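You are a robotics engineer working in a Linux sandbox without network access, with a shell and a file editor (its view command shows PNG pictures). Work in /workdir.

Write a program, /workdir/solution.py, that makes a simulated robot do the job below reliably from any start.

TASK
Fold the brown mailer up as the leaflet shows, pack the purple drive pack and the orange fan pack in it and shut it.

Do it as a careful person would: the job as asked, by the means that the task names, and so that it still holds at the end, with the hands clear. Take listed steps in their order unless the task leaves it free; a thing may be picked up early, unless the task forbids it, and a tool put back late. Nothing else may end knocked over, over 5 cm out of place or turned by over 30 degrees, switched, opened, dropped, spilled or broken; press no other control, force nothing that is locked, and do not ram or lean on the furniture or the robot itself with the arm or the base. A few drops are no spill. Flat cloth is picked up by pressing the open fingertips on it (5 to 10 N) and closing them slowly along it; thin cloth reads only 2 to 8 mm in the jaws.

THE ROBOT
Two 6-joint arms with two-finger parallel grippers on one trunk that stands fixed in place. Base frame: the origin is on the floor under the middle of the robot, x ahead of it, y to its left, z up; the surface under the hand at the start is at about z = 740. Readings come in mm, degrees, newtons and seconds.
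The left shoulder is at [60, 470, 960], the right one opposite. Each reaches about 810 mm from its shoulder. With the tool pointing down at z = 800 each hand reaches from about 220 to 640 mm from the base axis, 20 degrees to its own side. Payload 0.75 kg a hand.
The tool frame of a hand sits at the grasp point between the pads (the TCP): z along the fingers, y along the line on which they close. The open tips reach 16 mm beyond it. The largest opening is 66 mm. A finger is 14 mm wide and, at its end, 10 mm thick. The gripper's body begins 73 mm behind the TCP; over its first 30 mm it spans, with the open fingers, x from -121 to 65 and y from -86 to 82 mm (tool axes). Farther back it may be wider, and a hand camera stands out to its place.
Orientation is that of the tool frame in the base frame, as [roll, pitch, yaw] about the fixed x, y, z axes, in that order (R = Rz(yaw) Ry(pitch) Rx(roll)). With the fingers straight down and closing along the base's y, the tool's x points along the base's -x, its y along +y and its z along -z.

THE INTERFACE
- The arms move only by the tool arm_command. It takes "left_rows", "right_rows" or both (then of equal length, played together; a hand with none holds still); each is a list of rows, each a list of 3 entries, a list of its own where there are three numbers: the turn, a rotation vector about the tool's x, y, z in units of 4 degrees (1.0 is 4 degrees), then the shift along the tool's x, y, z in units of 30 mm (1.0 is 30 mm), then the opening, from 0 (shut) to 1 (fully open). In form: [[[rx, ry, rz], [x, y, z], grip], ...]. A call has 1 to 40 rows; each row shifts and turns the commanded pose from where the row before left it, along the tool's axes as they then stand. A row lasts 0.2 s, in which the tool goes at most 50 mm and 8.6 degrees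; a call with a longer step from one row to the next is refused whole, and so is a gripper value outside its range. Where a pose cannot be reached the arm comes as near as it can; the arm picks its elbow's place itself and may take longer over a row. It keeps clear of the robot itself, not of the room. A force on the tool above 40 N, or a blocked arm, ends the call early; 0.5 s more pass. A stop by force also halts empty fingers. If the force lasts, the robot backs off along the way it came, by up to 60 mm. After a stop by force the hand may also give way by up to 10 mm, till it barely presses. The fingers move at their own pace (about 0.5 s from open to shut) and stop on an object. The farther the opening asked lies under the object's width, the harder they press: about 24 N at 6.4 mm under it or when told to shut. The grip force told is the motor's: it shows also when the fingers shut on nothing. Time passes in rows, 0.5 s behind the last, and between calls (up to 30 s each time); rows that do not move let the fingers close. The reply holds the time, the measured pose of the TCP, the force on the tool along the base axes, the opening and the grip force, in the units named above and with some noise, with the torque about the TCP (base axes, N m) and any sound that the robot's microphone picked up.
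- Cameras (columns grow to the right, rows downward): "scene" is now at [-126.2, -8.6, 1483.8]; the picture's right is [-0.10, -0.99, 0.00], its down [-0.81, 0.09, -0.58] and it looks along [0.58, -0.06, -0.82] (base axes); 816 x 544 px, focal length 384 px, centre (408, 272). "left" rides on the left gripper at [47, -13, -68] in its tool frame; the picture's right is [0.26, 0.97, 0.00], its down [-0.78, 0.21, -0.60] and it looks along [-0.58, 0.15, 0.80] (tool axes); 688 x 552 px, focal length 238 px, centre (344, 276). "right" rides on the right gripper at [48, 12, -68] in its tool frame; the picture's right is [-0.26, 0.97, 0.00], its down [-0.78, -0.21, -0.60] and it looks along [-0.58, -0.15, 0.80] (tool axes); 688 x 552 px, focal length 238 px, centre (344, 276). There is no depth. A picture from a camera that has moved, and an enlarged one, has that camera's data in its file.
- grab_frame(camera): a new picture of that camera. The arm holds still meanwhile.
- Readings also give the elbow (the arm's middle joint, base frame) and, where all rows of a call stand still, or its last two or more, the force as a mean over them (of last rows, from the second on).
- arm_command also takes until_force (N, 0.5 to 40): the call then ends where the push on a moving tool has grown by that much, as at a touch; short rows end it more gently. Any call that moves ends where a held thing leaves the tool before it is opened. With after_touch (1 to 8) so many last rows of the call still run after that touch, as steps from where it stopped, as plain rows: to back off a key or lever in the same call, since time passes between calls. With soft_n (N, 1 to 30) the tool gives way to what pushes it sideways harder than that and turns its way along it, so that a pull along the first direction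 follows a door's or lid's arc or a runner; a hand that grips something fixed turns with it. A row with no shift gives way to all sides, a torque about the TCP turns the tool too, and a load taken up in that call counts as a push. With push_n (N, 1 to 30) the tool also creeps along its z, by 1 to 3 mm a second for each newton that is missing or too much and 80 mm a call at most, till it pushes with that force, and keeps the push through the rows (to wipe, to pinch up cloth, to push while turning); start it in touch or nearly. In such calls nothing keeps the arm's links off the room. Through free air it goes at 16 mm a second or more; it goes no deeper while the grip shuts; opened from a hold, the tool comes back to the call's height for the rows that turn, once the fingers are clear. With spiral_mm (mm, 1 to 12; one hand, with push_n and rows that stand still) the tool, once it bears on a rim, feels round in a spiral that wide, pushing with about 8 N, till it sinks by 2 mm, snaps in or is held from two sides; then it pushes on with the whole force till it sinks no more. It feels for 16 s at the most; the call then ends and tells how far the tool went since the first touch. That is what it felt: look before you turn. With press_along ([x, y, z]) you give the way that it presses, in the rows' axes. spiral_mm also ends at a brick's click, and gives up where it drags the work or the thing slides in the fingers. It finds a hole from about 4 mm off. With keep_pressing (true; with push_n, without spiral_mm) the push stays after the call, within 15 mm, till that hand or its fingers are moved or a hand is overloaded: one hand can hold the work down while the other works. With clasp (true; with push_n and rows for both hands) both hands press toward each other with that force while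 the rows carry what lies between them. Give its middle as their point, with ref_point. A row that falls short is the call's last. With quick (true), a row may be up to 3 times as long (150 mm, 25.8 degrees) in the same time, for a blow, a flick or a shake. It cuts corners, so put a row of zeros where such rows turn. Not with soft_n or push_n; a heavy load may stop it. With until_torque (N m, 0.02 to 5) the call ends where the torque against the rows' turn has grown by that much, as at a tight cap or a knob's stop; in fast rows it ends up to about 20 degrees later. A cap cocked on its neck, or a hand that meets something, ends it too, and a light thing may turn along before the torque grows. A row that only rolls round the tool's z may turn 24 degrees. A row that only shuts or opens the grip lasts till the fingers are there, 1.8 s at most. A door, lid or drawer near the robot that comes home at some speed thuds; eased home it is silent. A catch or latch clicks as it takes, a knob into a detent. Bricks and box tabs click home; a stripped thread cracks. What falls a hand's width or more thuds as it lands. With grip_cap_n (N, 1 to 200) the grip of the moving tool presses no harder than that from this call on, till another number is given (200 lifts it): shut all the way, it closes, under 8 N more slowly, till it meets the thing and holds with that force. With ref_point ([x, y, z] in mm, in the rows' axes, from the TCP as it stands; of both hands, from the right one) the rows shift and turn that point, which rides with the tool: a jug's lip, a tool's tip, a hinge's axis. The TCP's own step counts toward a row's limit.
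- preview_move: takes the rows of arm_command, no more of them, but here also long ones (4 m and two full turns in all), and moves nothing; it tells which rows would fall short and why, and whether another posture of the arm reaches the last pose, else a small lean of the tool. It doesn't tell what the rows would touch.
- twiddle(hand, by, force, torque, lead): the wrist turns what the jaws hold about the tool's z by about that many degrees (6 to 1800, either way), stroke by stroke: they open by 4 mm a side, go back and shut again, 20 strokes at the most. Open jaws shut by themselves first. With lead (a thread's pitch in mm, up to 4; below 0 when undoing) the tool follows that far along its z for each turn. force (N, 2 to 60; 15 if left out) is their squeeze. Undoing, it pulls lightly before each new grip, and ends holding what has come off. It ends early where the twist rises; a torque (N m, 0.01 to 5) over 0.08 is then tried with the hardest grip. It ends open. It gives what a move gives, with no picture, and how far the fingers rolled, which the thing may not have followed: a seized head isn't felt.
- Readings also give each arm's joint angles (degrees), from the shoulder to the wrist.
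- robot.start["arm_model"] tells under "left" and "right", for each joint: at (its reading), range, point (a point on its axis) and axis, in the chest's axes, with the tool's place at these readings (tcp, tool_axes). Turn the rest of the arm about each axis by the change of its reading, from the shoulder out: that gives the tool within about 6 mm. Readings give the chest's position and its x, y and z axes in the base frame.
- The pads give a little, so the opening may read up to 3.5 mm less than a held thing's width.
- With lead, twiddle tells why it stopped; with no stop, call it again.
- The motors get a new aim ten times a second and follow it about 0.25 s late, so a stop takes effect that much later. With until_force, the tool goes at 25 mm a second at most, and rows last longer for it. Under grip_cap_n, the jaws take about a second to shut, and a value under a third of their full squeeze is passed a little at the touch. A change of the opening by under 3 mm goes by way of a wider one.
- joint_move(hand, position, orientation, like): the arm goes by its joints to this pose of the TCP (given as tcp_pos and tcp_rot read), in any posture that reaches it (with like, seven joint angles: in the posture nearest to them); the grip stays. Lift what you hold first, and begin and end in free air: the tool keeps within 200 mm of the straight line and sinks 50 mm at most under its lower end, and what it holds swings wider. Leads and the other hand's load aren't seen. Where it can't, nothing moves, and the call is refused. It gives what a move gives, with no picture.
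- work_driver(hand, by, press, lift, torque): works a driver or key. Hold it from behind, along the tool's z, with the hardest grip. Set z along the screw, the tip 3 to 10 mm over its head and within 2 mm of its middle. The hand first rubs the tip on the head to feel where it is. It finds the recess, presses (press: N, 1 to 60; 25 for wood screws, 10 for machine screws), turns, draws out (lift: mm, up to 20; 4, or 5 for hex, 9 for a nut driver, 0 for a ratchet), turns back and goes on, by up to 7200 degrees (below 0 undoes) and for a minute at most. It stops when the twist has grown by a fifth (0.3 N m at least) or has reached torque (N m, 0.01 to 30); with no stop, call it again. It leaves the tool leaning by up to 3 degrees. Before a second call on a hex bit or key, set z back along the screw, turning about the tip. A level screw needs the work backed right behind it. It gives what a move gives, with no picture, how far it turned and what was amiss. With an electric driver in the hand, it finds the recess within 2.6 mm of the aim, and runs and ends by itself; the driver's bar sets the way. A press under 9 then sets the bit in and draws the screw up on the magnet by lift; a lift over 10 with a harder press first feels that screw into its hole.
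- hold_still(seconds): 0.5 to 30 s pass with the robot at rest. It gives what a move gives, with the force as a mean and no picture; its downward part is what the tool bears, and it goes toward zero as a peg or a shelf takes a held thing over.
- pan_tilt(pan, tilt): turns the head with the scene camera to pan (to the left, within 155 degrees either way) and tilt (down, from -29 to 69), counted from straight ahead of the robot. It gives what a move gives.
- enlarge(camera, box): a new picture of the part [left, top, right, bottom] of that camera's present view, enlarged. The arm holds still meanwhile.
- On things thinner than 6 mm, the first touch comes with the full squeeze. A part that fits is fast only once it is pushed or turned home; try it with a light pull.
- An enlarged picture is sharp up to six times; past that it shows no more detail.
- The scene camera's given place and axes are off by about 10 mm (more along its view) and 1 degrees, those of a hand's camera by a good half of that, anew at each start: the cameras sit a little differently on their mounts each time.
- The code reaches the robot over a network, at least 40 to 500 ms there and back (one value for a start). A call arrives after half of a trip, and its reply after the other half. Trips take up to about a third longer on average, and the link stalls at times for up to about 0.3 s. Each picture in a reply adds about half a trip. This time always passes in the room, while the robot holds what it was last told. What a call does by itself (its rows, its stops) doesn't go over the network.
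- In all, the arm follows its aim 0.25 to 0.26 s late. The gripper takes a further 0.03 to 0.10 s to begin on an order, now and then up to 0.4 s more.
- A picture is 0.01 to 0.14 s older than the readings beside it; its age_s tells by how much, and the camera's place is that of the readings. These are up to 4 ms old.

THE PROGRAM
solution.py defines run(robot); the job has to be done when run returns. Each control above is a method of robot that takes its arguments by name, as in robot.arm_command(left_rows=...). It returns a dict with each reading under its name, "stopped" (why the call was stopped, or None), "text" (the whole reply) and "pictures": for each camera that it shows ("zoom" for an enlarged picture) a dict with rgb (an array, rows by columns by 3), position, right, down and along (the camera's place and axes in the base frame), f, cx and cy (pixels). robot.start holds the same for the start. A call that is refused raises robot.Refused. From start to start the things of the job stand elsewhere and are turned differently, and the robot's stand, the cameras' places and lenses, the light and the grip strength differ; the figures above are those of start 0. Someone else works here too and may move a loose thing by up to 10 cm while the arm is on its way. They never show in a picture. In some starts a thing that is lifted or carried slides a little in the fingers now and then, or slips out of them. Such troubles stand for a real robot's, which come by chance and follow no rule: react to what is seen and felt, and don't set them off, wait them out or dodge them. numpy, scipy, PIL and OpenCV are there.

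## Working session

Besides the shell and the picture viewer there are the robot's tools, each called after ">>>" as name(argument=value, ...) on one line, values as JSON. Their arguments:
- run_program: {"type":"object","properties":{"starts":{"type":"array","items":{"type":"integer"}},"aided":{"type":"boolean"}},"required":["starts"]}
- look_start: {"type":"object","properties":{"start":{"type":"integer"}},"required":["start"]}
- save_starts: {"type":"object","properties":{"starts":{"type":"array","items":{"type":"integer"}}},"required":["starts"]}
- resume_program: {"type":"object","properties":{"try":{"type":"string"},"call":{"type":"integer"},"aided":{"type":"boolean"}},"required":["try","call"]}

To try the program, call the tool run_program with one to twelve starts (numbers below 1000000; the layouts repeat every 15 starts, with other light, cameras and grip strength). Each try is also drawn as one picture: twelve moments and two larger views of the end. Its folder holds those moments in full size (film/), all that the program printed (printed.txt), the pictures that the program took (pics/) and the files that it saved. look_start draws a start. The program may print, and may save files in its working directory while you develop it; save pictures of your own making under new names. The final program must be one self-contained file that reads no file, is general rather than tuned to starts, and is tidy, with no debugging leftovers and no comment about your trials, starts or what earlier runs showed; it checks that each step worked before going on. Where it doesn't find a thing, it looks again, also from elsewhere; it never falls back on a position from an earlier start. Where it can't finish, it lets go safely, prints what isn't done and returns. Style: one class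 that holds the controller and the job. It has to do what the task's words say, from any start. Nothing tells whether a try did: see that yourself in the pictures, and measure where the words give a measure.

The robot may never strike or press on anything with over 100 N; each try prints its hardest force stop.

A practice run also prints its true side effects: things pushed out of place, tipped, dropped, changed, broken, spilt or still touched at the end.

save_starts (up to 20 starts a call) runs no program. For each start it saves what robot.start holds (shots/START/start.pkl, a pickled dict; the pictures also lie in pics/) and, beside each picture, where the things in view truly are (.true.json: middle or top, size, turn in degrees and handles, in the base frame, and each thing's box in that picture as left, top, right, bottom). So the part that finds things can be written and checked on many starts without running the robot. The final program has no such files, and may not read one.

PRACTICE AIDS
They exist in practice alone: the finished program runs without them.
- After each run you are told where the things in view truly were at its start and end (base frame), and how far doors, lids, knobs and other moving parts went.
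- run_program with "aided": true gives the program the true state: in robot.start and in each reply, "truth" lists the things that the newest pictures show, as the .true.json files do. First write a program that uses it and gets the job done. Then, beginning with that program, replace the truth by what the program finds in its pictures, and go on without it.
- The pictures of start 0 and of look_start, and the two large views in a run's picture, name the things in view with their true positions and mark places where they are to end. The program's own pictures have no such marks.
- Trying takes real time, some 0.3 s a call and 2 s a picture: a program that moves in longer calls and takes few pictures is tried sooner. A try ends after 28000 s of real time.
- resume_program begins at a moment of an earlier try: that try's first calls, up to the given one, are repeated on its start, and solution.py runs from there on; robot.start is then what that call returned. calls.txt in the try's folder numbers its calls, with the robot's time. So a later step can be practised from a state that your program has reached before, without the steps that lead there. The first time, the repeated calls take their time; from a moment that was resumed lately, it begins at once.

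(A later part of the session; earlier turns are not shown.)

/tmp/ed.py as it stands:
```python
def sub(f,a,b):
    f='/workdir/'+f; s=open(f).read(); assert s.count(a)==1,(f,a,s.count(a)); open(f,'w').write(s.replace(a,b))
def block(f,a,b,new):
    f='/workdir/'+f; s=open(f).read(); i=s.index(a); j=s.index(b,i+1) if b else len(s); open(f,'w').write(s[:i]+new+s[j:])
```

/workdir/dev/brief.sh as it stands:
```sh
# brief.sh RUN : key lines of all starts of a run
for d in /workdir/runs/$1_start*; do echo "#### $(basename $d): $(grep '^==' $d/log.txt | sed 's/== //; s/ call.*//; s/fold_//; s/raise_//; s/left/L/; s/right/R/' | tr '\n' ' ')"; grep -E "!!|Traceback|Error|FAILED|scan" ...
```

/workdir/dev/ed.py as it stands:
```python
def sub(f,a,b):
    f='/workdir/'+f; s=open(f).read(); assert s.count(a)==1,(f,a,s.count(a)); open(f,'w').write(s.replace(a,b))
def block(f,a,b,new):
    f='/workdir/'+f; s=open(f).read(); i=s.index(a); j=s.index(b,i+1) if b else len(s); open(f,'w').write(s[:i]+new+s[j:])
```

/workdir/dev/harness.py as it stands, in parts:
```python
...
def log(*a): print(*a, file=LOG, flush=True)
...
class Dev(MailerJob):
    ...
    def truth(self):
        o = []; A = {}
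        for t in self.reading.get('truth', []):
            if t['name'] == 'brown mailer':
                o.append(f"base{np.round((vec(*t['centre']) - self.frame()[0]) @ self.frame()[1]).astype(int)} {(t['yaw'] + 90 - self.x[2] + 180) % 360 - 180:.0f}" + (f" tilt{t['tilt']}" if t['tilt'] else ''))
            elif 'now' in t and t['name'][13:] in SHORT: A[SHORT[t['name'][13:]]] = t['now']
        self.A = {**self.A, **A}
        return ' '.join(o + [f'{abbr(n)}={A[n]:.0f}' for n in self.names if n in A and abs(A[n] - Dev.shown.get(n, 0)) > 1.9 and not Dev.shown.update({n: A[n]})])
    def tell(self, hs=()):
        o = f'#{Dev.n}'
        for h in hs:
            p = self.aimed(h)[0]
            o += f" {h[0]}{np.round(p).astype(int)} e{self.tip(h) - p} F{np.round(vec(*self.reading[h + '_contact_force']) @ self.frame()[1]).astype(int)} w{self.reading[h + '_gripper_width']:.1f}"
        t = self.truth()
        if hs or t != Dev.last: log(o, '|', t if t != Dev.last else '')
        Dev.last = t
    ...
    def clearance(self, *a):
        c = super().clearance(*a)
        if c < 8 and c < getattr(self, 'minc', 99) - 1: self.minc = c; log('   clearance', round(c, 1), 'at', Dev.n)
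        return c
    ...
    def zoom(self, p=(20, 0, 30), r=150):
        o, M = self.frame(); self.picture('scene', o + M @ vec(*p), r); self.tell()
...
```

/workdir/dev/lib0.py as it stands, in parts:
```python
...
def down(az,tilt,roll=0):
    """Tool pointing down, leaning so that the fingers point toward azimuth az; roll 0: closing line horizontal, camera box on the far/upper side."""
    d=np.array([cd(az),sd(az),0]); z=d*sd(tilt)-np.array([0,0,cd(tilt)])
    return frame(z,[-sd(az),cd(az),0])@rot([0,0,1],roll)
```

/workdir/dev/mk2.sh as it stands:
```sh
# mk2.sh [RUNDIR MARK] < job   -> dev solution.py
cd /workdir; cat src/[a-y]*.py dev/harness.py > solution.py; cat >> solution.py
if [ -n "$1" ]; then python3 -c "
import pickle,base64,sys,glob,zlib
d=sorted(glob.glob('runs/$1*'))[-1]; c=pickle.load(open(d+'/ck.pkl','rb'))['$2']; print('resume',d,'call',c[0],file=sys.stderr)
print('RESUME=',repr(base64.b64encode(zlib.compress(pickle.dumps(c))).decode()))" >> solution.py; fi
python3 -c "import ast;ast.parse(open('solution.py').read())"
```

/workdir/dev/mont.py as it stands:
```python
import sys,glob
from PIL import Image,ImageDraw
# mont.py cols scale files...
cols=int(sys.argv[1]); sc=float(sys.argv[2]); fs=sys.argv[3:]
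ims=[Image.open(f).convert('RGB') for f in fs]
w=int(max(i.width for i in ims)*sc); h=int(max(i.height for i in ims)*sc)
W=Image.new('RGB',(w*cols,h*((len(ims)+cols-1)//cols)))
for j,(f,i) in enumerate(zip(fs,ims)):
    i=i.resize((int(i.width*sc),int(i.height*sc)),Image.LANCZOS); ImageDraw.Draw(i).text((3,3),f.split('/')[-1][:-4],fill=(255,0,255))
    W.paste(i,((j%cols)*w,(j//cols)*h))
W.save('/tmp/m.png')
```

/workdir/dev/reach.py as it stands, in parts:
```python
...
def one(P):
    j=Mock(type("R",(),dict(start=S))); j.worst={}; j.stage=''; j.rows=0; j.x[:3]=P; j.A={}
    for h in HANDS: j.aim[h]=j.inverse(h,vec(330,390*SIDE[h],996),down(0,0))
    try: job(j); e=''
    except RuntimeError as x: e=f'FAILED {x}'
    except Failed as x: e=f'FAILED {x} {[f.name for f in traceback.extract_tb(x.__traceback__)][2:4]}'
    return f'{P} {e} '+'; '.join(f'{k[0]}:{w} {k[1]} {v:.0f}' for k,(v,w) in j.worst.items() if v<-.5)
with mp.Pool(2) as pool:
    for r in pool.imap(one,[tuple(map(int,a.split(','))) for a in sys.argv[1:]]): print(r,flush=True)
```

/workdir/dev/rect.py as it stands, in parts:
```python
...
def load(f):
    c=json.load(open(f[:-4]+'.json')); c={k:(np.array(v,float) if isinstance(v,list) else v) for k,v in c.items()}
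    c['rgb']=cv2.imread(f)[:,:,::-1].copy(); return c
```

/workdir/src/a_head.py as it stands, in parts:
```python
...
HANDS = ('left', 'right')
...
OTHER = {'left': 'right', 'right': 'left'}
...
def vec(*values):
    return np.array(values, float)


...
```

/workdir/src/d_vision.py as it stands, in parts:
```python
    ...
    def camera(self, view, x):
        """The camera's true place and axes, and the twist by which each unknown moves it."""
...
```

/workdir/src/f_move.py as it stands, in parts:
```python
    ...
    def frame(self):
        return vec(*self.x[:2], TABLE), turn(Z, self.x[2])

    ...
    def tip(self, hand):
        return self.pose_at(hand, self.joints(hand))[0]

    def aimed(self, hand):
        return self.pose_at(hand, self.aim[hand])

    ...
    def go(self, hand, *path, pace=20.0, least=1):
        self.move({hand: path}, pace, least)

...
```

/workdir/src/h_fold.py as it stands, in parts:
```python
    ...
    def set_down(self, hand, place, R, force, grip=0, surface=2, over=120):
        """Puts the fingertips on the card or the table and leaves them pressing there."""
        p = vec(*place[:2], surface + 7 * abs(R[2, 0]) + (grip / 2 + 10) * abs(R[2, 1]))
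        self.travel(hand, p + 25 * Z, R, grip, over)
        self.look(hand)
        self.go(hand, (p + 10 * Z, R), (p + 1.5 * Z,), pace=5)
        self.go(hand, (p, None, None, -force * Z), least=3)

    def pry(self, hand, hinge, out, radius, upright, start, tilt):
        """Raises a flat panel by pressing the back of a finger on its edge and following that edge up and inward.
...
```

```bash
cd /workdir; bash dev/brief.sh 051; for s in 0 9 14; do echo "### $s"; awk '/== pack_orange call/,/== pack_purple/' runs/051_start$s/log.txt | cut -c1-170 | head -22; done
```

```text
#### 051_start0: lay_out front_R back_L ear_R_back ear_R_front ear_L_back ear_L_front side_L side_R pack_orange end 
   !! moved 400 orange fan pack [377.0, 43.0, 750.0] [361.0, 45.0, 845.0]
   !! moved 401 orange fan pack [361.0, 45.0, 845.0] [363.0, 47.0, 863.0]
   !! moved 402 orange fan pack [363.0, 47.0, 863.0] [367.0, 2.0, 750.0]
   !! moved 410 orange fan pack [367.0, 2.0, 750.0] [371.0, 7.0, 750.0]
   !! moved 411 orange fan pack [371.0, 7.0, 750.0] [389.0, 4.0, 750.0]
   !! Failed: 411 the orange pack is not in the fingers
   !! moved 425 orange fan pack [388.0, 1.0, 750.0] [392.0, 7.0, 750.0]
   !! moved 426 orange fan pack [392.0, 7.0, 750.0] [414.0, 4.0, 750.0]
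   !! Failed: 426 the orange pack is not in the fingers
   !! moved 428 orange fan pack [414.0, 4.0, 750.0] [410.0, -3.0, 750.0]
   !! moved 446 orange fan pack [410.0, -3.0, 750.0] [424.0, 8.0, 750.0]
   !! moved 447 orange fan pack [424.0, 8.0, 750.0] [444.0, 6.0, 750.0]
#### 051_start11: lay_out front_L back_R ear_R_back ear_R_front ear_L_back ear_L_front side_L side_R pack_orange pack_purple crease_tuck_L wing_L wing_R lower_lid_R crease_tuck_R tuck_in_R end 
   !! moved 353 orange fan pack [363.0, -67.0, 751.0] [359.0, -68.0, 750.0]
   !! moved 406 orange fan pack [355.0, -68.0, 751.0] [349.0, -70.0, 751.0]
   scan lid 35 -> 124
   !! Failed: 410 the right hand cannot reach [ -22. -150.  -34.]
   scan lid 122 -> 40
   !! moved 439 purple drive pack [355.0, 14.0, 750.0] [355.0, 6.0, 750.0]
#### 051_start14: lay_out front_R back_L ear_R_back ear_R_front ear_L_back ear_L_front side_L side_R pack_orange pack_purple crease_tuck_R wing_R wing_L lower_lid_L crease_tuck_L tuck_in_L end 
   scan lid 35 -> 124
   !! Failed: 431 the left hand cannot reach [-22. 150. -35.]
   scan lid 123 -> 40
   scan tuck 69 -> 56
#### 051_start3: lay_out front_L front_L+ front_L++ front_L+++ back_R ear_R_back ear_R_front ear_L_back ear_L_front side_L side_R pack_orange pack_purple crease_tuck_L wing_L wing_R lower_lid_R tuck_in_R end 
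   scan front 88 -> 16
   !! stop 100 stopped in row 15 (right hand): the force on the tool passed its limit at 40 N (the readings are from after the stop); the co
   !! Failed: 100 a hand was stopped (stopped in row 15 (right hand): the force on the tool passed its limit at 40 N (the readings are from 
   scan front 14 -> 88
   !! stop 125 stopped in row 14 (right hand): the force on the tool passed its limit at 40 N (the readings are from after the stop); the co
   !! Failed: 125 a hand was stopped (stopped in row 14 (right hand): the force on the tool passed its limit at 40 N (the readings are from 
   !! Failed: 412 the left hand cannot set the pack down
   !! moved 460 orange fan pack [436.0, -96.0, 752.0] [432.0, -98.0, 750.0]
#### 051_start4: lay_out front_R back_L ear_R_back ear_R_front ear_L_back ear_L_front side_L side_R pack_orange pack_purple crease_tuck_R wing_R wing_L lower_lid_L crease_tuck_L tuck_in_L end 
   !! moved 384 purple drive pack [467.0, 291.0, 748.0] [478.0, 226.0, 748.0]
   !! Failed: 385 the purple pack was not where it had been
   !! moved 399 orange fan pack [372.0, -16.0, 750.0] [366.0, -27.0, 750.0]
   scan tuck 67 -> 52
   !! moved 488 purple drive pack [337.0, 59.0, 750.0] [347.0, 60.0, 752.0]
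   !! moved 488 orange fan pack [357.0, -25.0, 751.0] [361.0, -25.0, 752.0]
   !! moved 490 purple drive pack [349.0, 61.0, 752.0] [344.0, 61.0, 753.0]
   !! moved 499 purple drive pack [346.0, 61.0, 750.0] [354.0, 62.0, 750.0]
   !! moved 499 orange fan pack [363.0, -24.0, 750.0] [370.0, -24.0, 750.0]
   !! moved 500 purple drive pack [354.0, 62.0, 750.0] [360.0, 63.0, 750.0]
   !! moved 500 orange fan pack [370.0, -24.0, 750.0] [376.0, -23.0, 750.0]
#### 051_start9: lay_out front_R back_L ear_R_back ear_R_front ear_L_back ear_L_front side_L side_R pack_orange end 
   !! Failed: 325 the right hand cannot reach [ -7. -26. 107.]
   !! moved 328 orange fan pack [415.0, -18.0, 751.0] [415.0, -16.0, 755.0]
   !! moved 329 orange fan pack [415.0, -16.0, 755.0] [412.0, -14.0, 773.0]
   !! Failed: 329 the right hand cannot reach [ -7. -26. 112.]
   !! moved 332 orange fan pack [412.0, -14.0, 773.0] [412.0, -13.0, 866.0]
   !! moved 333 orange fan pack [412.0, -13.0, 866.0] [335.0, -387.0, 982.0]
   !! Failed: 344 the mailer was not found
### 0
== pack_orange call 383 t=1146
#384 v76 spot scene orange [ 292.6 -199.8   17.5] err [-0.4 -1.8] 1.5 box[ -59.  -297.2] z8.0 tilt0
#385 v77 spot scene orange [ 291.9 -198.9  105.7] err [-1.1 -0.9] -0.3 box[ -59.  -297.2] z8.0 tilt0
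#388 v78 spot right orange [ 291.4 -201.    15.7] err [-1.6 -3. ] -0.3 box[ -59.  -297.2] z8.0 tilt0
#389 r[ -60 -300    3] e[ 0.2 -1.1  0.8] F[-1 -1  0] w64.5 | 
#390 r[ -60 -300    3] e[ 0.6 -1.1  0.9] F[1 0 0] w49.0 | 
#391 r[ -60 -300   93] e[ 0.6 -0.1  0.1] F[ 0  1 -1] w49.0 | 
#395 v79 right 0.79/190 pose[375.5  94.3  -5. ] d[-0.7  1.  -0.3] | base[-3  2  1] 1 
#396 see_hold [ 0.   9.5 -0. ] -> [ 0.   9.5 -0. ] true [-3.3  1.8 11.6] tilt8
#397 r[  6 -55  17] e[ 1.1 -0.7 -4.5] F[ 4  8 -1] w49.0 | base[-1  3  1] 1 lid=-25
#398 r[  6 -55   9] e[2.2 1.4 1.8] F[5 9 7] w49.0 | base[0 4 1] 1
#399 r[  6 -55   9] e[2.1 1.  1.2] F[4 7 2] w54.8 | base[0 4 1] 1 F=83 B=87
   !! moved 400 orange fan pack [377.0, 43.0, 750.0] [361.0, 45.0, 845.0]
#400 r[ -8 -55 108] e[-0.   1.  -4.2] F[ 0  1 -1] w55.3 | base[-15   4  96] 1
   !! moved 401 orange fan pack [361.0, 45.0, 845.0] [363.0, 47.0, 863.0]
   !! moved 402 orange fan pack [363.0, 47.0, 863.0] [367.0, 2.0, 750.0]
#403 v80 scene 0.25/333 NOFIT pose[375.5  94.3  -5. ] d[0. 0. 0.] | base[  4 -45   1] -4 | EST lid=-18
#403 v81 scene 0.25/333 NOFIT pose[375.5  94.3  -5. ] d[0. 0. 0.] | base[  4 -45   1] -4 | EST lid=-18
#404 v82 scene 0.82/349 pose[378.3  45.8  -9.4] d[  2.8 -48.5  -4.4] | base[-3  3  1] 0 
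#405 v83 spot scene orange [372.   -1.3  74. ] err [ 5.  -3.3] -1.0 box[ -4. -45.] z10.0 tilt0
#406 v84 spot scene orange [371.4  -0.3  73.7] err [ 4.4 -2.3] -1.3 box[ -4. -45.] z10.0 tilt0
#409 v85 spot right orange [369.4  -1.  164.4] err [ 2.4 -3. ] -0.6 box[ -4. -45.] z10.0 tilt0
### 9
== pack_orange call 309 t=893
#310 v61 spot scene orange None 
#311 v62 spot scene orange [ 350.4 -253.3  124.8] err [-1.6 -1.3] -0.2 box[ -65.2 -277. ] z8.0 tilt0
#314 v63 spot right orange [ 350.1 -254.4   34.3] err [-1.9 -2.4] -0.7 box[ -65.2 -277. ] z8.0 tilt0
#315 r[ -67 -279    3] e[ 1.3 -1.1  1.3] F[-3 -2  0] w63.8 | 
#316 r[ -67 -279    3] e[ 1.5 -0.2  1.2] F[-1 -1  1] w49.0 | 
#317 r[ -67 -279   93] e[ 1.7  0.5 -2.7] F[ 2  1 -1] w49.0 | 
#321 v64 right 0.79/96 pose[404.6  27.4   2.2] d[-1.2 -0.  -0.1] | base[3 3 1] -0 
#322 see_hold [ 0.   9.5 -0. ] -> [  9.8   3.  -12.8] true [-0.8 -2.6 11.2] tilt8
#323 r[  7 -48  18] e[-1.2 -0.9 -4.2] F[-3 -5 -1] w49.0 | base[4 2 1] -0 lid=-24
#324 r[  7 -48  10] e[1.7 1.4 2.6] F[7 9 8] w49.0 | base[6 1 1] 1
#325 r[  7 -48  10] e[0.9 0.3 2.5] F[ 0 -1  1] w55.9 | base[4 1 1] 1 F=82 B=82 lid=-21 Rt=88 Ri=91
   !! Failed: 325 the right hand cannot reach [ -7. -26. 107.]
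#326 l[-60 365 240] e[-0.2  0.4  0.1] F[2 0 2] w65.7 | base[4 1 1] 1
#327 r[  7 -48  10] e[-0.9  0.1  1.1] F[5 7 5] w55.9 | base[4 1 2] 1 tilt1
   !! moved 328 orange fan pack [415.0, -18.0, 751.0] [415.0, -16.0, 755.0]
#328 r[  7 -48  10] e[1.2 1.9 4.7] F[0 2 0] w62.1 | base[5 3 5] -0 tilt2 Li=96 Rt=84 Ri=95
   !! moved 329 orange fan pack [415.0, -16.0, 755.0] [412.0, -14.0, 773.0]
#329 r[  4 -44  34] e[-0.  -0.2 -1.4] F[ 5  5 -1] w62.6 | base[ 1  6 23] -0 tilt1
   !! Failed: 329 the right hand cannot reach [ -7. -26. 112.]
   !! moved 332 orange fan pack [412.0, -14.0, 773.0] [412.0, -13.0, 866.0]
   !! moved 333 orange fan pack [412.0, -13.0, 866.0] [335.0, -387.0, 982.0]
### 14
== pack_orange call 323 t=934
#324 v61 spot scene orange [ 272.1 -300.4  169.1] err [ 0.1 -0.4] 0.1 box[ -78.5 -316.4] z8.0 tilt0
#325 v62 spot scene orange [ 270.2 -299.1   78.4] err [-1.8  0.9] -0.6 box[ -78.5 -316.4] z8.0 tilt0
#328 v63 spot right orange [ 269.  -301.5  168.9] err [-3.  -1.5] -0.1 box[ -78.5 -316.4] z8.0 tilt0
#329 r[ -82 -318    3] e[-0.2  0.2 -0.7] F[ 0  0 -2] w63.9 | 
#330 r[ -82 -318    3] e[-0.7 -0.2 -0.6] F[0 0 0] w48.8 | 
#331 r[ -82 -318   93] e[ 0.2  0.6 -1. ] F[2 3 0] w48.8 | 
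#335 v64 right 0.80/223 pose[354.4  13.6  -0.6] d[-1.2 -1.5  0.3] | base[0 2 1] -0 | EST Lt=90 Li=90
#336 see_hold [ 0.   9.5 -0. ] -> [ 3.3 -5.8 -8.4] true [-1.4  0.9  9.5] tilt9
#337 r[  8 -55  18] e[-0.5  0.9  2.3] F[ 0 -1  1] w48.8 | base[0 2 3] -0 tilt2
#338 r[  8 -55  10] e[-0.2  0.   2.5] F[-1 -2  0] w49.3 | base[2 1 1] -0 B=89 lid=-23
#339 r[  8 -55  10] e[-0.1  1.   2.3] F[1 2 0] w56.0 | base[1 1 1] -0 F=82 B=83 Lt=89 Li=90
#340 r[ -6 -40 108] e[-0.6  0.1 -4. ] F[3 5 0] w56.0 | base[-1  1  1] 1
#343 v65 scene 0.81/334 pose[354.6  13.6  -0.7] d[ 0.2  0.  -0.1] | base[-2  1  1] 1 
#344 v66 spot scene orange [335.3 -41.9  91.3] err [-22.7  -1.9] 2.3 box[  4.1 -53.6] z10.0 tilt0
#345 v67 spot scene orange [359.4 -41.2  89. ] err [ 1.4 -1.2] 0.0 box[  4.1 -53.6] z10.0 tilt0
== pack_purple call 345 t=978
```

```bash
cd /workdir; grep -h "see_hold" runs/05[01]_start*/log.txt | cut -c1-120; grep -B1 see_hold runs/051_start14/log.txt | cut -c1-60; ls runs/051_start14/pics | sed -n '60,80p' | tr '\n' ' '; ls runs/051_start14 | head -30 | tr '\n' ' '
```

```text
#537 see_hold [ 0.   9.5 -0. ] -> [ 0.2 12.4 -0.6] true [-0.8 -1.  10.9] tilt8
#559 see_hold [ 0. 10. -0.] -> [ 0.1  9.7 -0.8] true [2.4 2.1 9.9] tilt8
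#439 see_hold [ 0.   9.5 -0. ] -> [ 0.5 11.2  2.4] true [-0.7  9.4 10.4] tilt8
#461 see_hold [ 0. 10. -0.] -> [-0.9 10.   0.2] true [ 0.2 -9.5  7.2] tilt8
#396 see_hold [ 0.   9.5 -0. ] -> [ 0.   9.5 -0. ] true [-3.3  1.8 11.6] tilt8
#314 see_hold [ 0.   9.5 -0. ] -> [ 4.  -4.9 -5.7] true [ 0.4 -4.6 11.2] tilt8
#336 see_hold [ 0. 10. -0.] -> [ 0. 10. -0.] true [ 2.8  1.8 10.6] tilt8
#336 see_hold [ 0.   9.5 -0. ] -> [ 3.3 -5.8 -8.4] true [-1.4  0.9  9.5] tilt9
#358 see_hold [ 0. 10. -0.] -> [-1.   8.   5.5] true [ 1.4 -1.1 11.4] tilt9
#390 see_hold [ 0.   9.5 -0. ] -> [ 1.6  8.3 -5. ] true [-1.1 -1.9 10.3] tilt8
#412 see_hold [  0.   11.4 -12. ] -> [-1.1 13.  12.5] true [-2.7 -0.1  9.3] tilt25
#423 see_hold [-1.1 13.  12.5] -> [-1.5 12.2 12.5] true [ 0.4 -0.4 10.3] tilt8
#442 see_hold [ 0.  16.1  0.5] -> [ 0.3 17.7 -0.9] true [-1.4 -1.9 15.2] tilt1
#371 see_hold [ 0.   9.5 -0. ] -> [-0.3 11.   2.7] true [-4.1  3.  10.3] tilt8
#407 see_hold [ 0. 10. -0.] -> [ 2.2  9.7 -0.1] true [ 8.  -4.1  8.7] tilt7
#322 see_hold [ 0.   9.5 -0. ] -> [  9.8   3.  -12.8] true [-0.8 -2.6 11.2] tilt8
#335 v64 right 0.80/223 pose[354.4  13.6  -0.6] d[-1.2 -1.5 
#336 see_hold [ 0.   9.5 -0. ] -> [ 3.3 -5.8 -8.4] true [-1.
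--
#357 v71 left 0.83/128 pose[354.   13.2  -0.6] d[-0.6 -0.4  
#358 see_hold [ 0. 10. -0.] -> [-1.   8.   5.5] true [ 1.4 -
081_zoom.png 085_left.json 085_left.png 091_right.json 091_right.png 104_zoom.json 104_zoom.png 105_scene.json 105_scene.png 106_zoom.json 106_zoom.png 107_scene.json 107_scene.png 108_zoom.json 108_zoom.png 112_left.json 112_left.png 113_zoom.json 113_zoom.png 119_right.json 119_right.png calls.txt ck.pkl film film.png log.txt pics printed.txt solution.py v000.jpg v001.jpg v002.jpg v003.jpg v004.jpg v005.jpg v006.jpg v007.jpg v008.jpg v009.jpg v010.jpg v011.jpg v012.jpg v013.jpg v014.jpg v015.jpg v016.jpg v017.jpg v018.jpg v019.jpg v020.jpg v021.jpg 
```

```bash
cd /workdir; awk '/== raise_front_left call/,/== raise_back/' runs/051_start3/log.txt | cut -c1-150; grep plan runs/051_start*/log.txt | cut -c1-150
```

```text
== raise_front_left call 62 t=140
#65 v27 right 0.68/120 NOFIT pose[396.8 -36.5  -3.3] d[0. 0. 0.] | base[1 2 1] 0 
#66 v28 scene 0.90/269 pose[396.8 -36.5  -3.3] d[ 0. -0.  0.] | base[1 2 1] 0 
#66 v29 right 0.68/119 pose[396.5 -36.9  -3.3] d[-0.3 -0.4 -0. ] | base[1 2 1] 0 
#67 r[40  0  8] e[ 1.8  1.6 -0.1] F[2 2 0] w0.1 | 
#68 r[40  0  7] e[0.8 0.1 0.1] F[ 2  4 14] w0.1 | base[1 1 1] 0
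#71 v30 left 0.81/23 pose[395.7 -36.7  -3.1] d[-0.8  0.2  0.2] | base[2 1 1] 0 
#72 l[-119   30    6] e[-0.4 -1.4  0.1] F[-2  2  1] w0.0 | 
#73 l[-119   30    4] e[ 0.2 -1.5  1.4] F[-5  4  1] w0.0 | base[1 1 1] 0
#74 l[-113   30    4] e[ 1.5 -1.2  0.9] F[-9  3  4] w0.0 | 
#75 l[-87  30  42] e[ 0.  -2.5 -0.3] F[ 2 -3  1] w0.0 | base[3 0 1] 0 F=17
#76 l[-59  30  42] e[ 0.3 -1.6 -0.8] F[ 2 -3  0] w0.0 | base[3 0 1] 0
#77 l[-19  30  14] e[-0.8 -0.5 -0.1] F[ 1 -3 -1] w0.0 | 
#79 l[-73  30  40] e[-0.9 -0.1 -3.8] F[-1  3 -1] w0.0 | 
#85 v31 scene 0.63/369 NOFIT pose[395.7 -36.7  -3.1] d[0. 0. 0.] | base[3 0 1] 0 | EST F=88 Lfe=-15 Rfe=-15
   scan front 88 -> 16
#85 v32 scene 0.87/329 pose[397.2 -38.1  -3.3] d[ 1.4 -1.4 -0.2] | base[2 1 1] 0 
== raise_front_left+ call 85 t=228
#88 v33 right 0.65/105 NOFIT pose[397.2 -38.1  -3.3] d[0. 0. 0.] | base[2 1 1] 0 
#89 v34 scene 0.85/272 pose[397.2 -38.1  -3.3] d[0. 0. 0.] | base[2 1 1] 0 
#89 v35 right 0.63/105 pose[397.4 -37.9  -3.2] d[0.2 0.2 0. ] | base[2 1 1] 0 
#90 r[40  0  8] e[ 0.1  2.3 -0. ] F[ 4  3 -1] w0.1 | 
#91 r[40  0  7] e[-1.4  0.6 -0.4] F[ 1  1 15] w0.1 | base[1 1 1] 0
#94 v36 left 0.81/22 pose[396.8 -37.8  -3.2] d[-0.5  0.1  0. ] | base[1 1 1] 0 
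#95 l[-119   30    6] e[ 0.8 -0.7  0.3] F[0 1 0] w0.0 | 
#96 l[-119   30    4] e[ 1.  -0.8  1.6] F[-3  3  4] w0.0 | 
#97 l[-113   30    4] e[-1.7 -1.8  1.5] F[-8  2 12] w0.0 | 
#98 l[-87  30  42] e[-0.9  0.5 -6.7] F[ 0 -4 -2] w0.0 | base[2 0 1] 0 F=55
#99 l[-59  30  42] e[-3.  -1.9 -0.8] F[-1  0  0] w0.0 | base[2 0 1] 0 F=84
   !! stop 100 stopped in row 15 (right hand): the force on the tool passed its limit at 40 N (the readings are from after the stop); the commanded po
   !! Failed: 100 a hand was stopped (stopped in row 15 (right hand): the force on the tool passed its limit at 40 N (the readings are from after the 
#100 l[-23  25  21] e[0. 0. 0.] F[-2  2  7] w0.0 | base[ 3 -1  1] 1 F=148 Lfe=-23 Rfe=-23
   clearance 6.3 at 100
#101 l[-27  28  46] e[-0.3 -3.3  8.6] F[-1  1  0] w0.0 | base[ 8 -1  1] 0 F=114 Lfe=-7 Rfe=-7
#102 l[-40  40 124] e[ 2.  -2.3  9.1] F[ 3 -4  2] w0.0 | base[11  1  1] -1 F=77
#103 r[ 40 -14  27] e[ 4.4  4.7 12. ] F[ 1  0 -1] w0.1 | base[11  1  1] -1
#104 r[ 40 -67  87] e[ 2.7  3.9 10.5] F[1 0 0] w0.1 | 
#110 v37 scene 0.70/327 NOFIT pose[396.8 -37.8  -3.2] d[0. 0. 0.] | base[11  1  1] -1 | EST F=14 Lfe=0 Rfe=-1
   scan front 14 -> 88
#110 v38 scene 0.92/377 pose[406.8 -37.7  -4.7] d[ 9.9  0.1 -1.5] | base[1 1 1] 1 | EST Lfe=-3
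== raise_front_left++ call 110 t=300
#113 v39 right 0.64/114 NOFIT pose[406.8 -37.7  -4.7] d[0. 0. 0.] | base[1 1 1] 1 | EST Lfe=-3
#114 v40 scene 0.92/314 pose[407.  -37.7  -4.7] d[ 0.3  0.  -0. ] | base[1 1 1] 1 
#114 v41 right 0.64/115 pose[406.9 -37.9  -4.7] d[-0.1 -0.3 -0. ] | base[1 1 1] 1 
#115 r[40  0  8] e[-1.   0.1 -0. ] F[-2 -2  0] w0.1 | 
#116 r[40  0  7] e[-0.8  0.6 -0. ] F[-1 -4 19] w0.1 | 
#119 v42 left 0.76/17 pose[407.  -37.9  -4.8] d[ 0.1  0.  -0.1] | base[1 1 1] 1 
#120 l[-119   30    6] e[ 2.2 -1.1  0.4] F[ 1 -3  1] w0.0 | 
#121 l[-119   30    4] e[ 2.2 -0.3  2.1] F[-2  3  2] w0.0 | 
#122 l[-113   30    4] e[13.1  2.7  1.7] F[-1  0  3] w0.0 | base[1 1 1] 1 F=83
#123 l[-87  30  42] e[ 2.8  0.5 -2.3] F[-2  3  0] w0.0 | base[1 1 1] 1 F=77
#124 l[-59  30  42] e[-0.9 -1.5 -1.3] F[ 3 -4  0] w0.0 | base[1 1 1] 1 F=89
   !! stop 125 stopped in row 14 (right hand): the force on the tool passed its limit at 40 N (the readings are from after the stop); the commanded po
   !! Failed: 125 a hand was stopped (stopped in row 14 (right hand): the force on the tool passed its limit at 40 N (the readings are from after the 
#125 l[-24  27  21] e[0. 0. 0.] F[ 0 -1  6] w0.0 | base[3 0 1] 1 F=149 Lfe=-25 Rfe=-25
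#126 l[-27  30  45] e[ 0.8 -4.6 12.1] F[ 0  0 -1] w0.0 | base[4 0 1] 1 F=112 Lfe=-8 Rfe=-8
#127 l[-40  41 123] e[ 0.8  0.2 10.4] F[-1  1  0] w0.0 | base[4 0 1] 1 F=82
#128 r[ 41 -14  27] e[ 2.7  5.7 11.4] F[ 2  2 -1] w0.1 | base[4 0 1] 1
#129 r[ 41 -68  86] e[ 1.6  3.3 10. ] F[ 0  0 -1] w0.1 | 
#135 v43 scene 0.91/372 pose[410.  -39.2  -4.8] d[ 3.  -1.3  0.1] | base[1 1 1] 1 
== raise_front_left+++ call 135 t=371
#138 v44 right 0.61/117 NOFIT pose[410.  -39.2  -4.8] d[0. 0. 0.] | base[1 1 1] 1 
#139 v45 scene 0.92/312 pose[410.2 -39.2  -4.7] d[0.1 0.  0. ] | base[1 1 1] 1 
#139 v46 right 0.61/117 pose[410.  -39.4  -4.8] d[-0.1 -0.2 -0. ] | base[1 1 1] 1 
#140 r[40  0  8] e[2.1 1.6 0.9] F[1 1 0] w0.1 | 
#141 r[40  0  7] e[0.9 0.1 0.1] F[ 5  5 13] w0.1 | 
#144 v47 left 0.75/15 pose[410.  -39.4  -4.8] d[-0.  0. -0.] | base[1 1 1] 1 
#145 l[-119   30    6] e[ 2.1 -2.4  2.1] F[-3  3  0] w0.0 | 
#146 l[-119   30    4] e[ 1.9 -1.7  1.9] F[-1  0  5] w0.0 | 
#147 l[-113   30    4] e[18.8  4.1  1.2] F[ 1 -2  4] w0.0 | base[0 1 1] 1 F=89
#148 l[-87  30  42] e[ 3.   0.3 -2.7] F[0 1 0] w0.0 | base[0 1 1] 1 F=82
#149 l[-59  30  42] e[ 0.5 -1.6  0. ] F[ 3 -3  1] w0.0 | base[0 1 1] 1 F=91
#150 l[-19  30  14] e[-4.2 -3.   5.9] F[-7  4  7] w0.0 | base[ 1 -1  1] 1 F=152 Lfe=-34 Rfe=-34
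#152 l[-73  30  40] e[ 1.4  0.4 -3.1] F[ 1 -1  0] w0.0 | base[2 0 1] 1 F=91 Lfe=-21 Rfe=-21
#158 v48 scene 0.91/369 pose[410.8 -40.9  -4.8] d[ 0.7 -1.5 -0. ] | base[1 1 1] 1 
== raise_back_right call 158 t=460
runs/051_start0/log.txt:   plan [398.6 110.9  29.3] [375.3 100.5  29.3] [352.  90.  -4.] edge 222.0
runs/051_start0/log.txt:   plan [361.9  90.1   0.1] [356.9  90.   -1.9] [352.  90.  -4.] edge 222.0
runs/051_start0/log.txt:   plan [355.   91.1  -3.3] [353.5  90.6  -3.7] [352.  90.  -4.] edge 222.0
runs/051_start0/log.txt:   plan [353.   91.7  -4.2] [353.   91.7  -4.2] [353.   91.7  -4.2] edge 222.0
runs/051_start11/log.txt:   plan [348.3 -74.9  27.1] [350.2 -42.4  13.6] [352. -10.   0.] edge 222.0
runs/051_start11/log.txt:   plan [351.2 -15.7   2.7] [351.2 -15.7   2.7] [351.2 -15.7   2.7] edge 222.0
runs/051_start14/log.txt:   plan [291.5  46.2 -36.6] [286.7  28.1 -18.3] [342.  10.   0.] edge 228.0
runs/051_start14/log.txt:   plan [340.1  17.5  -6. ] [311.1  -6.2   0. ] [342.  10.   0.] edge 228.0
runs/051_start14/log.txt:   plan [344.2  10.   -0.5] [344.2  10.   -0.5] [344.2  10.   -0.5] edge 228.0
runs/051_start3/log.txt:   plan [364.5 -51.2  -4. ] [380.7 -43.1  -4. ] [397. -35.  -4.] edge 273.0
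runs/051_start3/log.txt:   plan [396.8 -36.5  -3.3] [396.8 -36.5  -3.3] [396.8 -36.5  -3.3] edge 273.0
runs/051_start4/log.txt:   plan [322.7  50.2  30.9] [332.4  45.1  15.4] [342.  40.   0.] edge 228.0
runs/051_start4/log.txt:   plan [341.3  36.4   5.1] [341.7  58.2   2.5] [342.  40.   0.] edge 228.0
runs/051_start4/log.txt:   plan [343.8  42.4   0.1] [343.8  42.4   0.1] [343.8  42.4   0.1] edge 228.0
runs/051_start9/log.txt:   plan [374.1  51.6 -22.8] [380.5  40.8 -11.4] [387.  30.   0.] edge 264.0
runs/051_start9/log.txt:   plan [390.2  32.8  -2.8] [390.2  32.8  -2.8] [390.2  32.8  -2.8] edge 264.0
```

```bash
cd /workdir; grep -c clearance runs/051_start*/log.txt; awk '/== fold_wing_left call/,/== end/' runs/051_start4/log.txt | cut -c1-160
```

```text
runs/051_start0/log.txt:0
runs/051_start11/log.txt:0
runs/051_start14/log.txt:0
runs/051_start3/log.txt:1
runs/051_start4/log.txt:0
runs/051_start9/log.txt:0
== fold_wing_left call 449 t=1230
#450 l[ 68  68 108] e[ 0.6  1.2 -0.6] F[0 0 0] w1.7 | base[-5  5  1] 1 lid=-13
#451 l[ 68  68 108] e[ 0.6  1.1 -0.5] F[0 0 0] w39.3 | base[-5  5  1] 1 lid=-19
#452 l[ 68 165 108] e[-1.4  1.4 -1.9] F[-1  2  0] w39.3 | base[-5  5  1] 1
#458 v94 right 0.88/167 pose[348.   22.1  13.4] d[-0.7  0.8  0.7] | base[-4  4  1] 1 
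#459 r[  0 -98  58] e[ 1.8 -0.2  1.6] F[3 1 0] w59.9 | 
#460 r[  0 -97  57] e[ 0.8 -0.5  1.9] F[ 1 -1 18] w59.4 | base[-4  4  1] 1 Rfe=91
#464 v95 left 0.89/100 pose[347.7  20.8  13. ] d[-0.4 -1.4 -0.4] | base[-4  5  1] 1 
#465 l[104 124  95] e[-0.4 -1.3 -0.1] F[0 0 0] w0.2 | base[-4  5  1] 0
#466 l[ 69  42 111] e[ 0.4 -0.9 -0.7] F[ 2  0 -1] w21.8 | base[-4  6  1] 1 lid=-21 Lw=156
#468 l[ 56  42 118] e[-1.   0.5 -3.4] F[ 0  1 -1] w65.7 | base[-5  7  1] 1 Lw=93
#469 l[ 56 125 118] e[-1.6 -0.  -2.6] F[ 0  0 -1] w65.7 | base[-5  7  1] 1
#473 v96 scene 0.91/348 pose[346.2  22.6  13.7] d[-1.4  1.8  0.7] | base[-4  5  1] 0 
== lower_lid_left call 473 t=1311
#476 l[ 93  10 135] e[ 0.3  1.3 -1.1] F[-1  1  0] w0.0 | base[-4  5  1] 0 lid=-8
#477 l[-14  10  94] e[ 1.  -0.4 -0.3] F[0 0 0] w0.0 | base[-6  6  1] 0 B=91 lid=64
#479 l[ 52  10 134] e[ 0.1 -0.2 -0.7] F[-1  4 -1] w0.0 | base[-7  6  1] 1 lid=37
#481 v97 scene 0.92/218 pose[343.7  22.9  14.5] d[-2.6  0.4  0.8] | base[-4  5  1] -1 | EST Lw=87
   scan tuck 67 -> 52
#481 v98 scene 0.86/232 pose[343.7  22.9  14.5] d[-0.  0.  0.] | base[-4  5  1] -1 | EST tuck=55 Lw=87
== crease_tuck_left call 481 t=1352
#485 v99 left 0.79/126 pose[342.   22.5  14.5] d[-1.7 -0.4 -0. ] | base[-3  5  1] -0 | EST tuck=55 Lw=87
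#486 l[-51  63 129] e[ 1.  -1.1 -1.7] F[-1  0 -1] w30.6 | 
#487 l[-51  63 129] e[ 0.7 -0.4  0.2] F[0 2 1] w1.4 | base[-3  5  1] -0 tuck=56
   !! moved 488 purple drive pack [337.0, 59.0, 750.0] [347.0, 60.0, 752.0]
   !! moved 488 orange fan pack [357.0, -25.0, 751.0] [361.0, -25.0, 752.0]
#488 l[ 16  63 134] e[-6.1 -2.1 -0.9] F[-3  3  0] w1.4 | base[5 4 3] -4 tilt1 lid=22 tuck=101 Ro=90
   !! moved 490 purple drive pack [349.0, 61.0, 752.0] [344.0, 61.0, 753.0]
#490 l[-36  63 137] e[ 3.1 -0.5 -2.5] F[0 0 0] w0.8 | base[4 6 3] -2 tilt1 lid=40 tuck=59
#491 l[-36  63 137] e[ 2.2 -0.8 -2.6] F[-1  0 -1] w30.1 | base[4 6 1] -2 lid=37
#492 l[-36 150 137] e[ 0.6 -1.4  0.5] F[-1  1 -1] w30.1 | base[4 6 1] -2 B=85
#495 v100 scene 0.91/225 pose[348.8  25.1  11.9] d[ 6.8  2.6 -2.6] | base[-4  5  1] 0 | EST Lw=87
== tuck_in_left call 495 t=1406
#497 l[-16 -15 135] e[ 0.9  0.3 -0.2] F[ 1  1 -2] w50.2 | base[-4  5  1] 0 tuck=64
#498 l[-23 -15 115] e[ 1.8 -0.9  2.3] F[0 1 0] w49.3 | base[-2  3  1] 0 lid=46 tuck=83
   !! moved 499 purple drive pack [346.0, 61.0, 750.0] [354.0, 62.0, 750.0]
   !! moved 499 orange fan pack [363.0, -24.0, 750.0] [370.0, -24.0, 750.0]
#499 l[-20 -15 108] e[ 0.8 -0.8  0.3] F[ 1  1 -1] w47.0 | base[6 3 1] -1 lid=50 tuck=88
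   !! moved 500 purple drive pack [354.0, 62.0, 750.0] [360.0, 63.0, 750.0]
   !! moved 500 orange fan pack [370.0, -24.0, 750.0] [376.0, -23.0, 750.0]
#500 l[-18 -15 100] e[ 0.8 -0.6  1. ] F[0 1 0] w39.3 | base[12  3  1] 0 lid=57
#501 l[-23 -15  92] e[ 1.8 -1.5  1.3] F[0 2 0] w36.0 | base[12  3  1] 0 lid=64 tuck=85
#502 l[-26 -15  86] e[ 1.7 -1.   0.7] F[ 0 -1  0] w33.1 | base[12  3  1] 0 lid=69 tuck=81
#503 l[-29 -15  82] e[ 3.  -0.6  0.6] F[ 0 -1  0] w31.5 | base[12  4  1] 0 lid=73 tuck=74
#504 l[-31 -15  79] e[ 3.  -0.4 -0.3] F[0 0 0] w29.8 | base[12  4  1] 0 lid=76 tuck=70
#505 l[-37 -15  78] e[ 3.2 -0.9  1.5] F[1 0 0] w39.2 | base[10  3  1] 0
#506 l[-45 -15  72] e[ 2.5 -0.8  1.8] F[ 1 -2  1] w49.3 | base[9 3 1] 0 lid=80 tuck=64
#507 l[-49 -15  63] e[ 3.2 -1.1  3.6] F[-1  4  1] w55.1 | base[9 3 1] -1 B=91 lid=84 tuck=46
#508 l[-49 -15  53] e[ 3.1 -2.6  6.7] F[0 4 3] w54.4 | base[9 2 1] -1 lid=86 tuck=27
#509 l[-49 -15  53] e[ 2.9 -2.3  5.5] F[-1  0  7] w55.1 | base[9 2 1] -1 tuck=16
#511 l[-49 -15 103] e[ 2.5 -0.3 -1.1] F[ 0 -3  0] w54.3 | base[7 4 1] -1 lid=60 tuck=40
#517 v101 scene 0.87/307 pose[359.9  29.4  12.2] d[11.1  4.3  0.3] | base[-4  5  1] -0 | EST lid=90 tuck=87 Lw=86
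== end call 517 t=1483
```

```bash
cd /workdir; for s in 14 11 3; do echo "## $s"; awk '/== crease_tuck_[a-z]* call/,/== end/' runs/051_start$s/log.txt | grep -E "tuck|^==|scan" | cut -c1-150; done; python3 dev/mont.py 2 0.8 runs/051_start4/v097.jpg runs/051_start4/v101.jpg runs/051_start14/$(ls runs/051_start14 | grep '^v[0-9]' | tail -1) runs/051_start3/$(ls runs/051_start3 | grep '^v[0-9]' | tail -1)
```

```text
## 14
== crease_tuck_right call 367 t=1019
#379 r[ 52 -63 139] e[ 2.2 -1.   2.7] F[ 0 -1  1] w0.6 | base[-4 -2  1] 0 tuck=119 Rw=-7
#381 r[ 63 -63 171] e[ 2.  -1.2 -0.5] F[ 1 -2 -1] w0.7 | base[-5 -2  1] 0 tuck=68 Rw=-1
== fold_wing_right call 385 t=1084
== fold_wing_left call 399 t=1133
== lower_lid_left call 423 t=1212
#427 l[-14  10  94] e[ 1.  -0.6  1.6] F[ 0  0 -1] w0.2 | base[-3  0  1] 1 B=91 lid=62 tuck=70
#431 v85 scene 0.91/216 pose[348.4  16.6   0.6] d[-0.9  1.   0.3] | base[-2 -1  1] 0 | EST tuck=64
   scan lid 35 -> 124
== crease_tuck_left call 431 t=1254
   scan lid 123 -> 40
   scan tuck 69 -> 56
#439 v88 scene 0.86/241 pose[348.7  16.8   0.6] d[-0.  0. -0.] | base[-3  0  1] 0 | EST tuck=57
== tuck_in_left call 439 t=1272
#442 v89 right 0.84/154 pose[348.8  18.6   1. ] d[0.1 1.7 0.4] | base[-3 -2  1] -0 | EST tuck=64
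#447 l[-25 -15 124] e[-1.7 -1.2 -0.3] F[-1  2  0] w50.2 | base[-3 -2  1] -0 tuck=73
#448 l[-23 -15 115] e[-3.2 -1.  -0.7] F[-1  1 -1] w50.2 | base[-3 -2  1] -0 lid=41 tuck=86
#449 l[-20 -15 108] e[-3.  -1.1 -0.6] F[-1  1  0] w47.1 | base[-3 -2  1] -0 tuck=101
#450 l[-18 -15 100] e[-2.9 -2.4 -0.7] F[-1 -1  0] w39.3 | base[-3 -2  1] -0 lid=45 tuck=114
#453 l[-29 -15  82] e[-1.2 -2.1  0.9] F[ 1 -4 -1] w31.4 | base[-3 -2  1] -0 lid=63 tuck=110
#454 l[-31 -15  79] e[-2.4 -1.9  0.3] F[0 1 0] w30.3 | base[-3 -1  1] -0 lid=68 tuck=102
#455 l[-37 -15  78] e[ 0.8 -1.8  2.3] F[0 0 0] w38.5 | base[-3 -1  1] -0 tuck=99
#457 l[-49 -15  63] e[ 0.8 -1.2  0.4] F[ 2 -3  1] w54.2 | base[-3 -1  1] -0 lid=86 tuck=93
#458 l[-49 -15  53] e[-0.3 -0.5  1.4] F[0 2 0] w54.2 | base[-3 -1  1] -0 lid=91 tuck=88
== end call 467 t=1365
## 11
== crease_tuck_left call 345 t=986
#357 l[113  63 176] e[-0.2 -0.8  0.3] F[-2  2  1] w1.0 | base[0 3 1] 1 tuck=-3
#358 l[ 56  63 139] e[ 2.1 -1.1  4. ] F[-1  2  4] w1.0 | base[-1  3  2] 1 tilt1 tuck=118 Lw=-8
#360 l[ 70  63 171] e[ 0.9 -0.7  1.6] F[0 0 0] w0.9 | base[-2  3  2] 1 tilt1 tuck=66 Lw=-1
== fold_wing_left call 364 t=1053
== fold_wing_right call 377 t=1103
== lower_lid_right call 402 t=1184
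#405 r[ 92 -10 135] e[ 0.9 -0.2 -1.4] F[1 0 0] w0.0 | base[ 0 -1  1] 0 lid=-7 tuck=69
#410 v84 scene 0.90/225 pose[345.3 -13.8  -3.3] d[-4.2 -1.6 -2. ] | base[1 0 1] 0 | EST tuck=64
   scan lid 35 -> 124
== crease_tuck_right call 410 t=1227
   scan lid 122 -> 40
== tuck_in_right call 418 t=1246
#426 r[-24  15 123] e[-2.   1.8 -1.6] F[ 0  1 -1] w48.9 | base[1 1 1] 0 lid=40 tuck=77
#427 r[-23  15 115] e[-2.   1.2 -1.1] F[-1 -1 -1] w48.9 | base[1 1 1] 0 lid=42 tuck=89
#428 r[-20  15 108] e[-3.2  1.7  1.2] F[-1  0  0] w47.0 | base[1 1 1] 0 tuck=101
#429 r[-18  15 100] e[-2.9  2.3  2.2] F[-2  0  2] w39.6 | base[1 1 1] 0 lid=45 tuck=115
#431 r[-26  15  86] e[-3.   1.5  1.1] F[ 0 -1  0] w33.3 | base[2 1 1] 0 lid=59 tuck=113
#433 r[-31  15  79] e[-2.5  3.   1.8] F[0 1 0] w31.1 | base[2 1 1] 1 lid=67 tuck=103
#434 r[-37  15  78] e[2.5 1.6 4.2] F[1 0 0] w38.9 | base[2 1 1] 1 tuck=99
#436 r[-49  15  63] e[3.2 1.8 8.8] F[ 0 -3  5] w53.6 | base[1 1 1] 1 lid=78 tuck=96
#446 v89 scene 0.91/316 pose[345.3 -14.9  -3.1] d[0.2 0.8 0.3] | base[ 1 -1  1] 0 | EST lid=92 tuck=87 Rw=88
== end call 446 t=1340
## 3
== crease_tuck_left call 451 t=1285
#465 l[ 50  63 139] e[ 2.1 -0.1  4.7] F[-2 -1  4] w0.5 | base[-2  5  1] 2 tuck=119 Lw=-8
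#467 l[ 61  63 171] e[1.2 1.  1.9] F[0 1 1] w0.5 | base[-3  6  1] 2 tuck=67 Lw=-1
== fold_wing_left call 471 t=1354
== fold_wing_right call 485 t=1404
== lower_lid_right call 509 t=1485
#513 r[-14 -10  94] e[ 1.9  0.1 -2.5] F[0 0 0] w0.0 | base[-2  1  1] 1 B=91 lid=65 tuck=71
#517 v108 scene 0.91/195 pose[427.9 -41.3  -4.9] d[-0.5 -0.7 -0.2] | base[-1  2  1] 1 | EST tuck=64
== tuck_in_right call 517 t=1528
#520 r[-25  15 124] e[-0.9 -0.6 -1.8] F[0 0 0] w50.2 | base[-1  2  1] 1 lid=40 tuck=73
#521 r[-23  15 115] e[-1.6 -1.2 -2.8] F[-2 -1  0] w50.0 | base[-1  2  1] 1 lid=43 tuck=89
#522 r[-20  15 108] e[-0.7 -1.6 -1.4] F[-2 -2  0] w47.2 | base[-1  2  1] 1 tuck=105
#523 r[-18  15 100] e[-0.4  0.8 -1.1] F[0 1 0] w39.3 | base[-1  2  1] 1 tuck=119
#524 r[-23  15  92] e[ 1.5 -0.3 -1.9] F[0 0 0] w33.7 | base[-1  2  1] 1 lid=52 tuck=124
#525 r[-26  15  86] e[ 0.6 -0.1 -1.4] F[-1 -1  0] w33.3 | base[-1  2  1] 1 lid=58 tuck=120
#527 r[-31  15  79] e[ 1.  -0.3  0.4] F[-1 -1  2] w29.8 | base[-1  2  1] 1 lid=66 tuck=114
#528 r[-37  15  78] e[ 3.5 -0.2  0.3] F[2 1 1] w39.1 | base[-1  2  1] 1 lid=68 tuck=100
#530 r[-49  15  63] e[2.8 0.5 1.4] F[1 2 1] w54.2 | base[-1  2  1] 1 lid=84 tuck=94
#531 r[-49  15  53] e[2.1 1.4 1.3] F[0 0 0] w54.3 | base[-1  2  1] 1 lid=91 tuck=89
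== end call 540 t=1608
```

View /tmp/m.png

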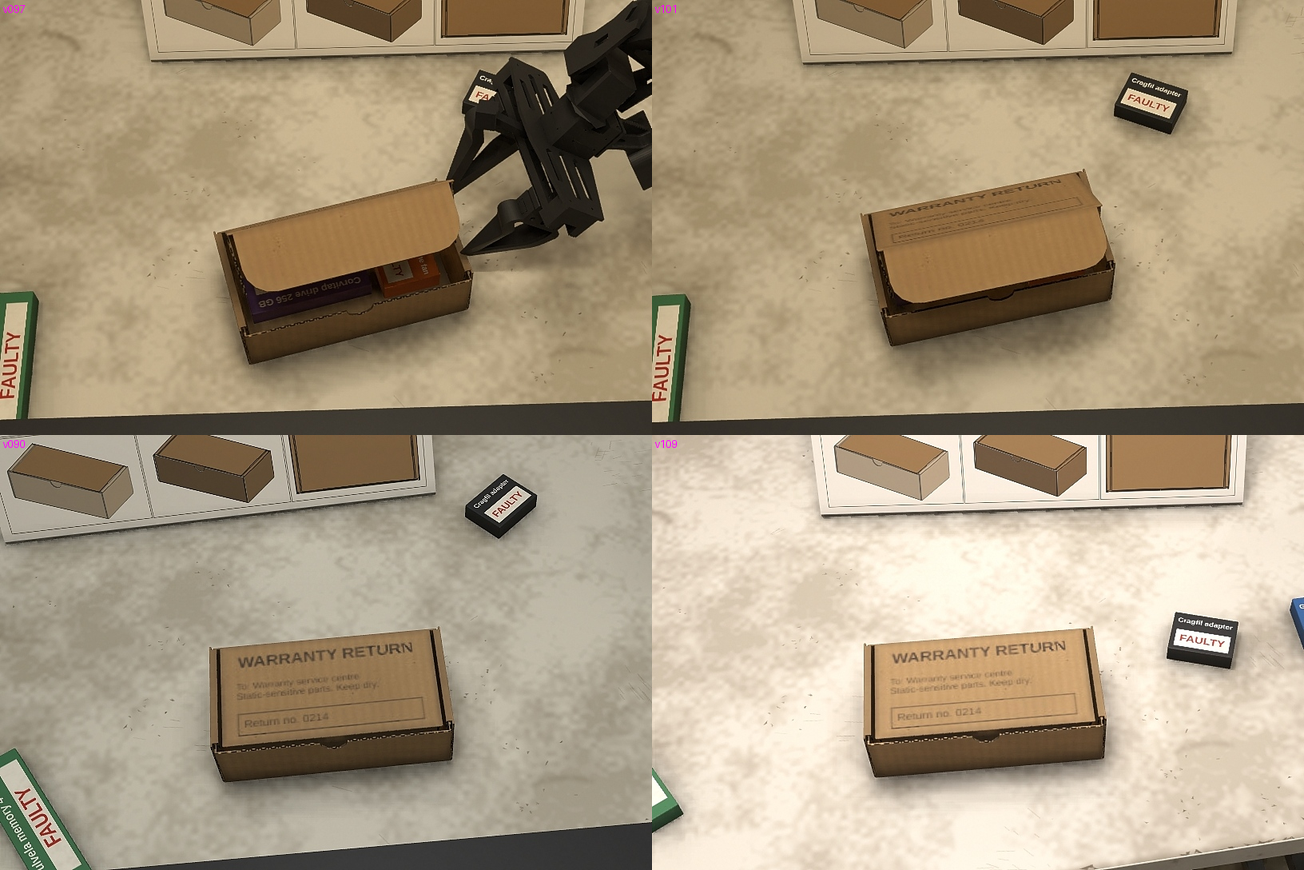

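```bash
cd /workdir
cat > /tmp/e.py <<'E'
exec(open('/workdir/dev/ed.py').read())
sub('dev/harness.py','''        t = self.truth()
        if hs or''','''        for h in HANDS:
            if hs and h not in hs and self.load[h].any():
                F = np.round(vec(*self.reading[h + '_contact_force']) @ self.frame()[1]).astype(int); e = np.round(self.tip(h) - self.aimed(h)[0]).astype(int)
                o0 = getattr(self, 'oldH', np.zeros(6))
                if np.abs(np.r_[e * 1.5, F] - o0).max() > 3.5: o += f' H{e}{F}'.replace('  ', ' '); self.oldH = np.r_[e * 1.5, F]
        t = self.truth()
        if hs or''')
E
python3 /tmp/e.py; bash dev/mk2.sh 051_start3 raise_front_left+ <<'E'
def job(j):
    j.effort=1; hand='left'; s=1
    j.set_down(OTHER[hand], (40, 0), down(90 * s, 42), 15)
    pose = j.pry(hand, (-48.5, 30 * s), -U, 55.8, down(-90 * s, 8), -20, 5)
    j.go(hand, pose(70, 45), pose(90, 42), pace=4)
    for a in (105, 120, 128, 135, 142, 148, 154, 160):
        j.go(hand, pose(a, 42, 10), pace=5); log(a, j.clearance(j.aim,j.grip), j.reading['right_contact_force'], j.reading['right_moment'], j.reading['left_elbow'], j.reading['right_elbow'])
        if a in (128,142): j.zoom(r=260)
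E
```

```text
resume runs/051_start3 call 85
```

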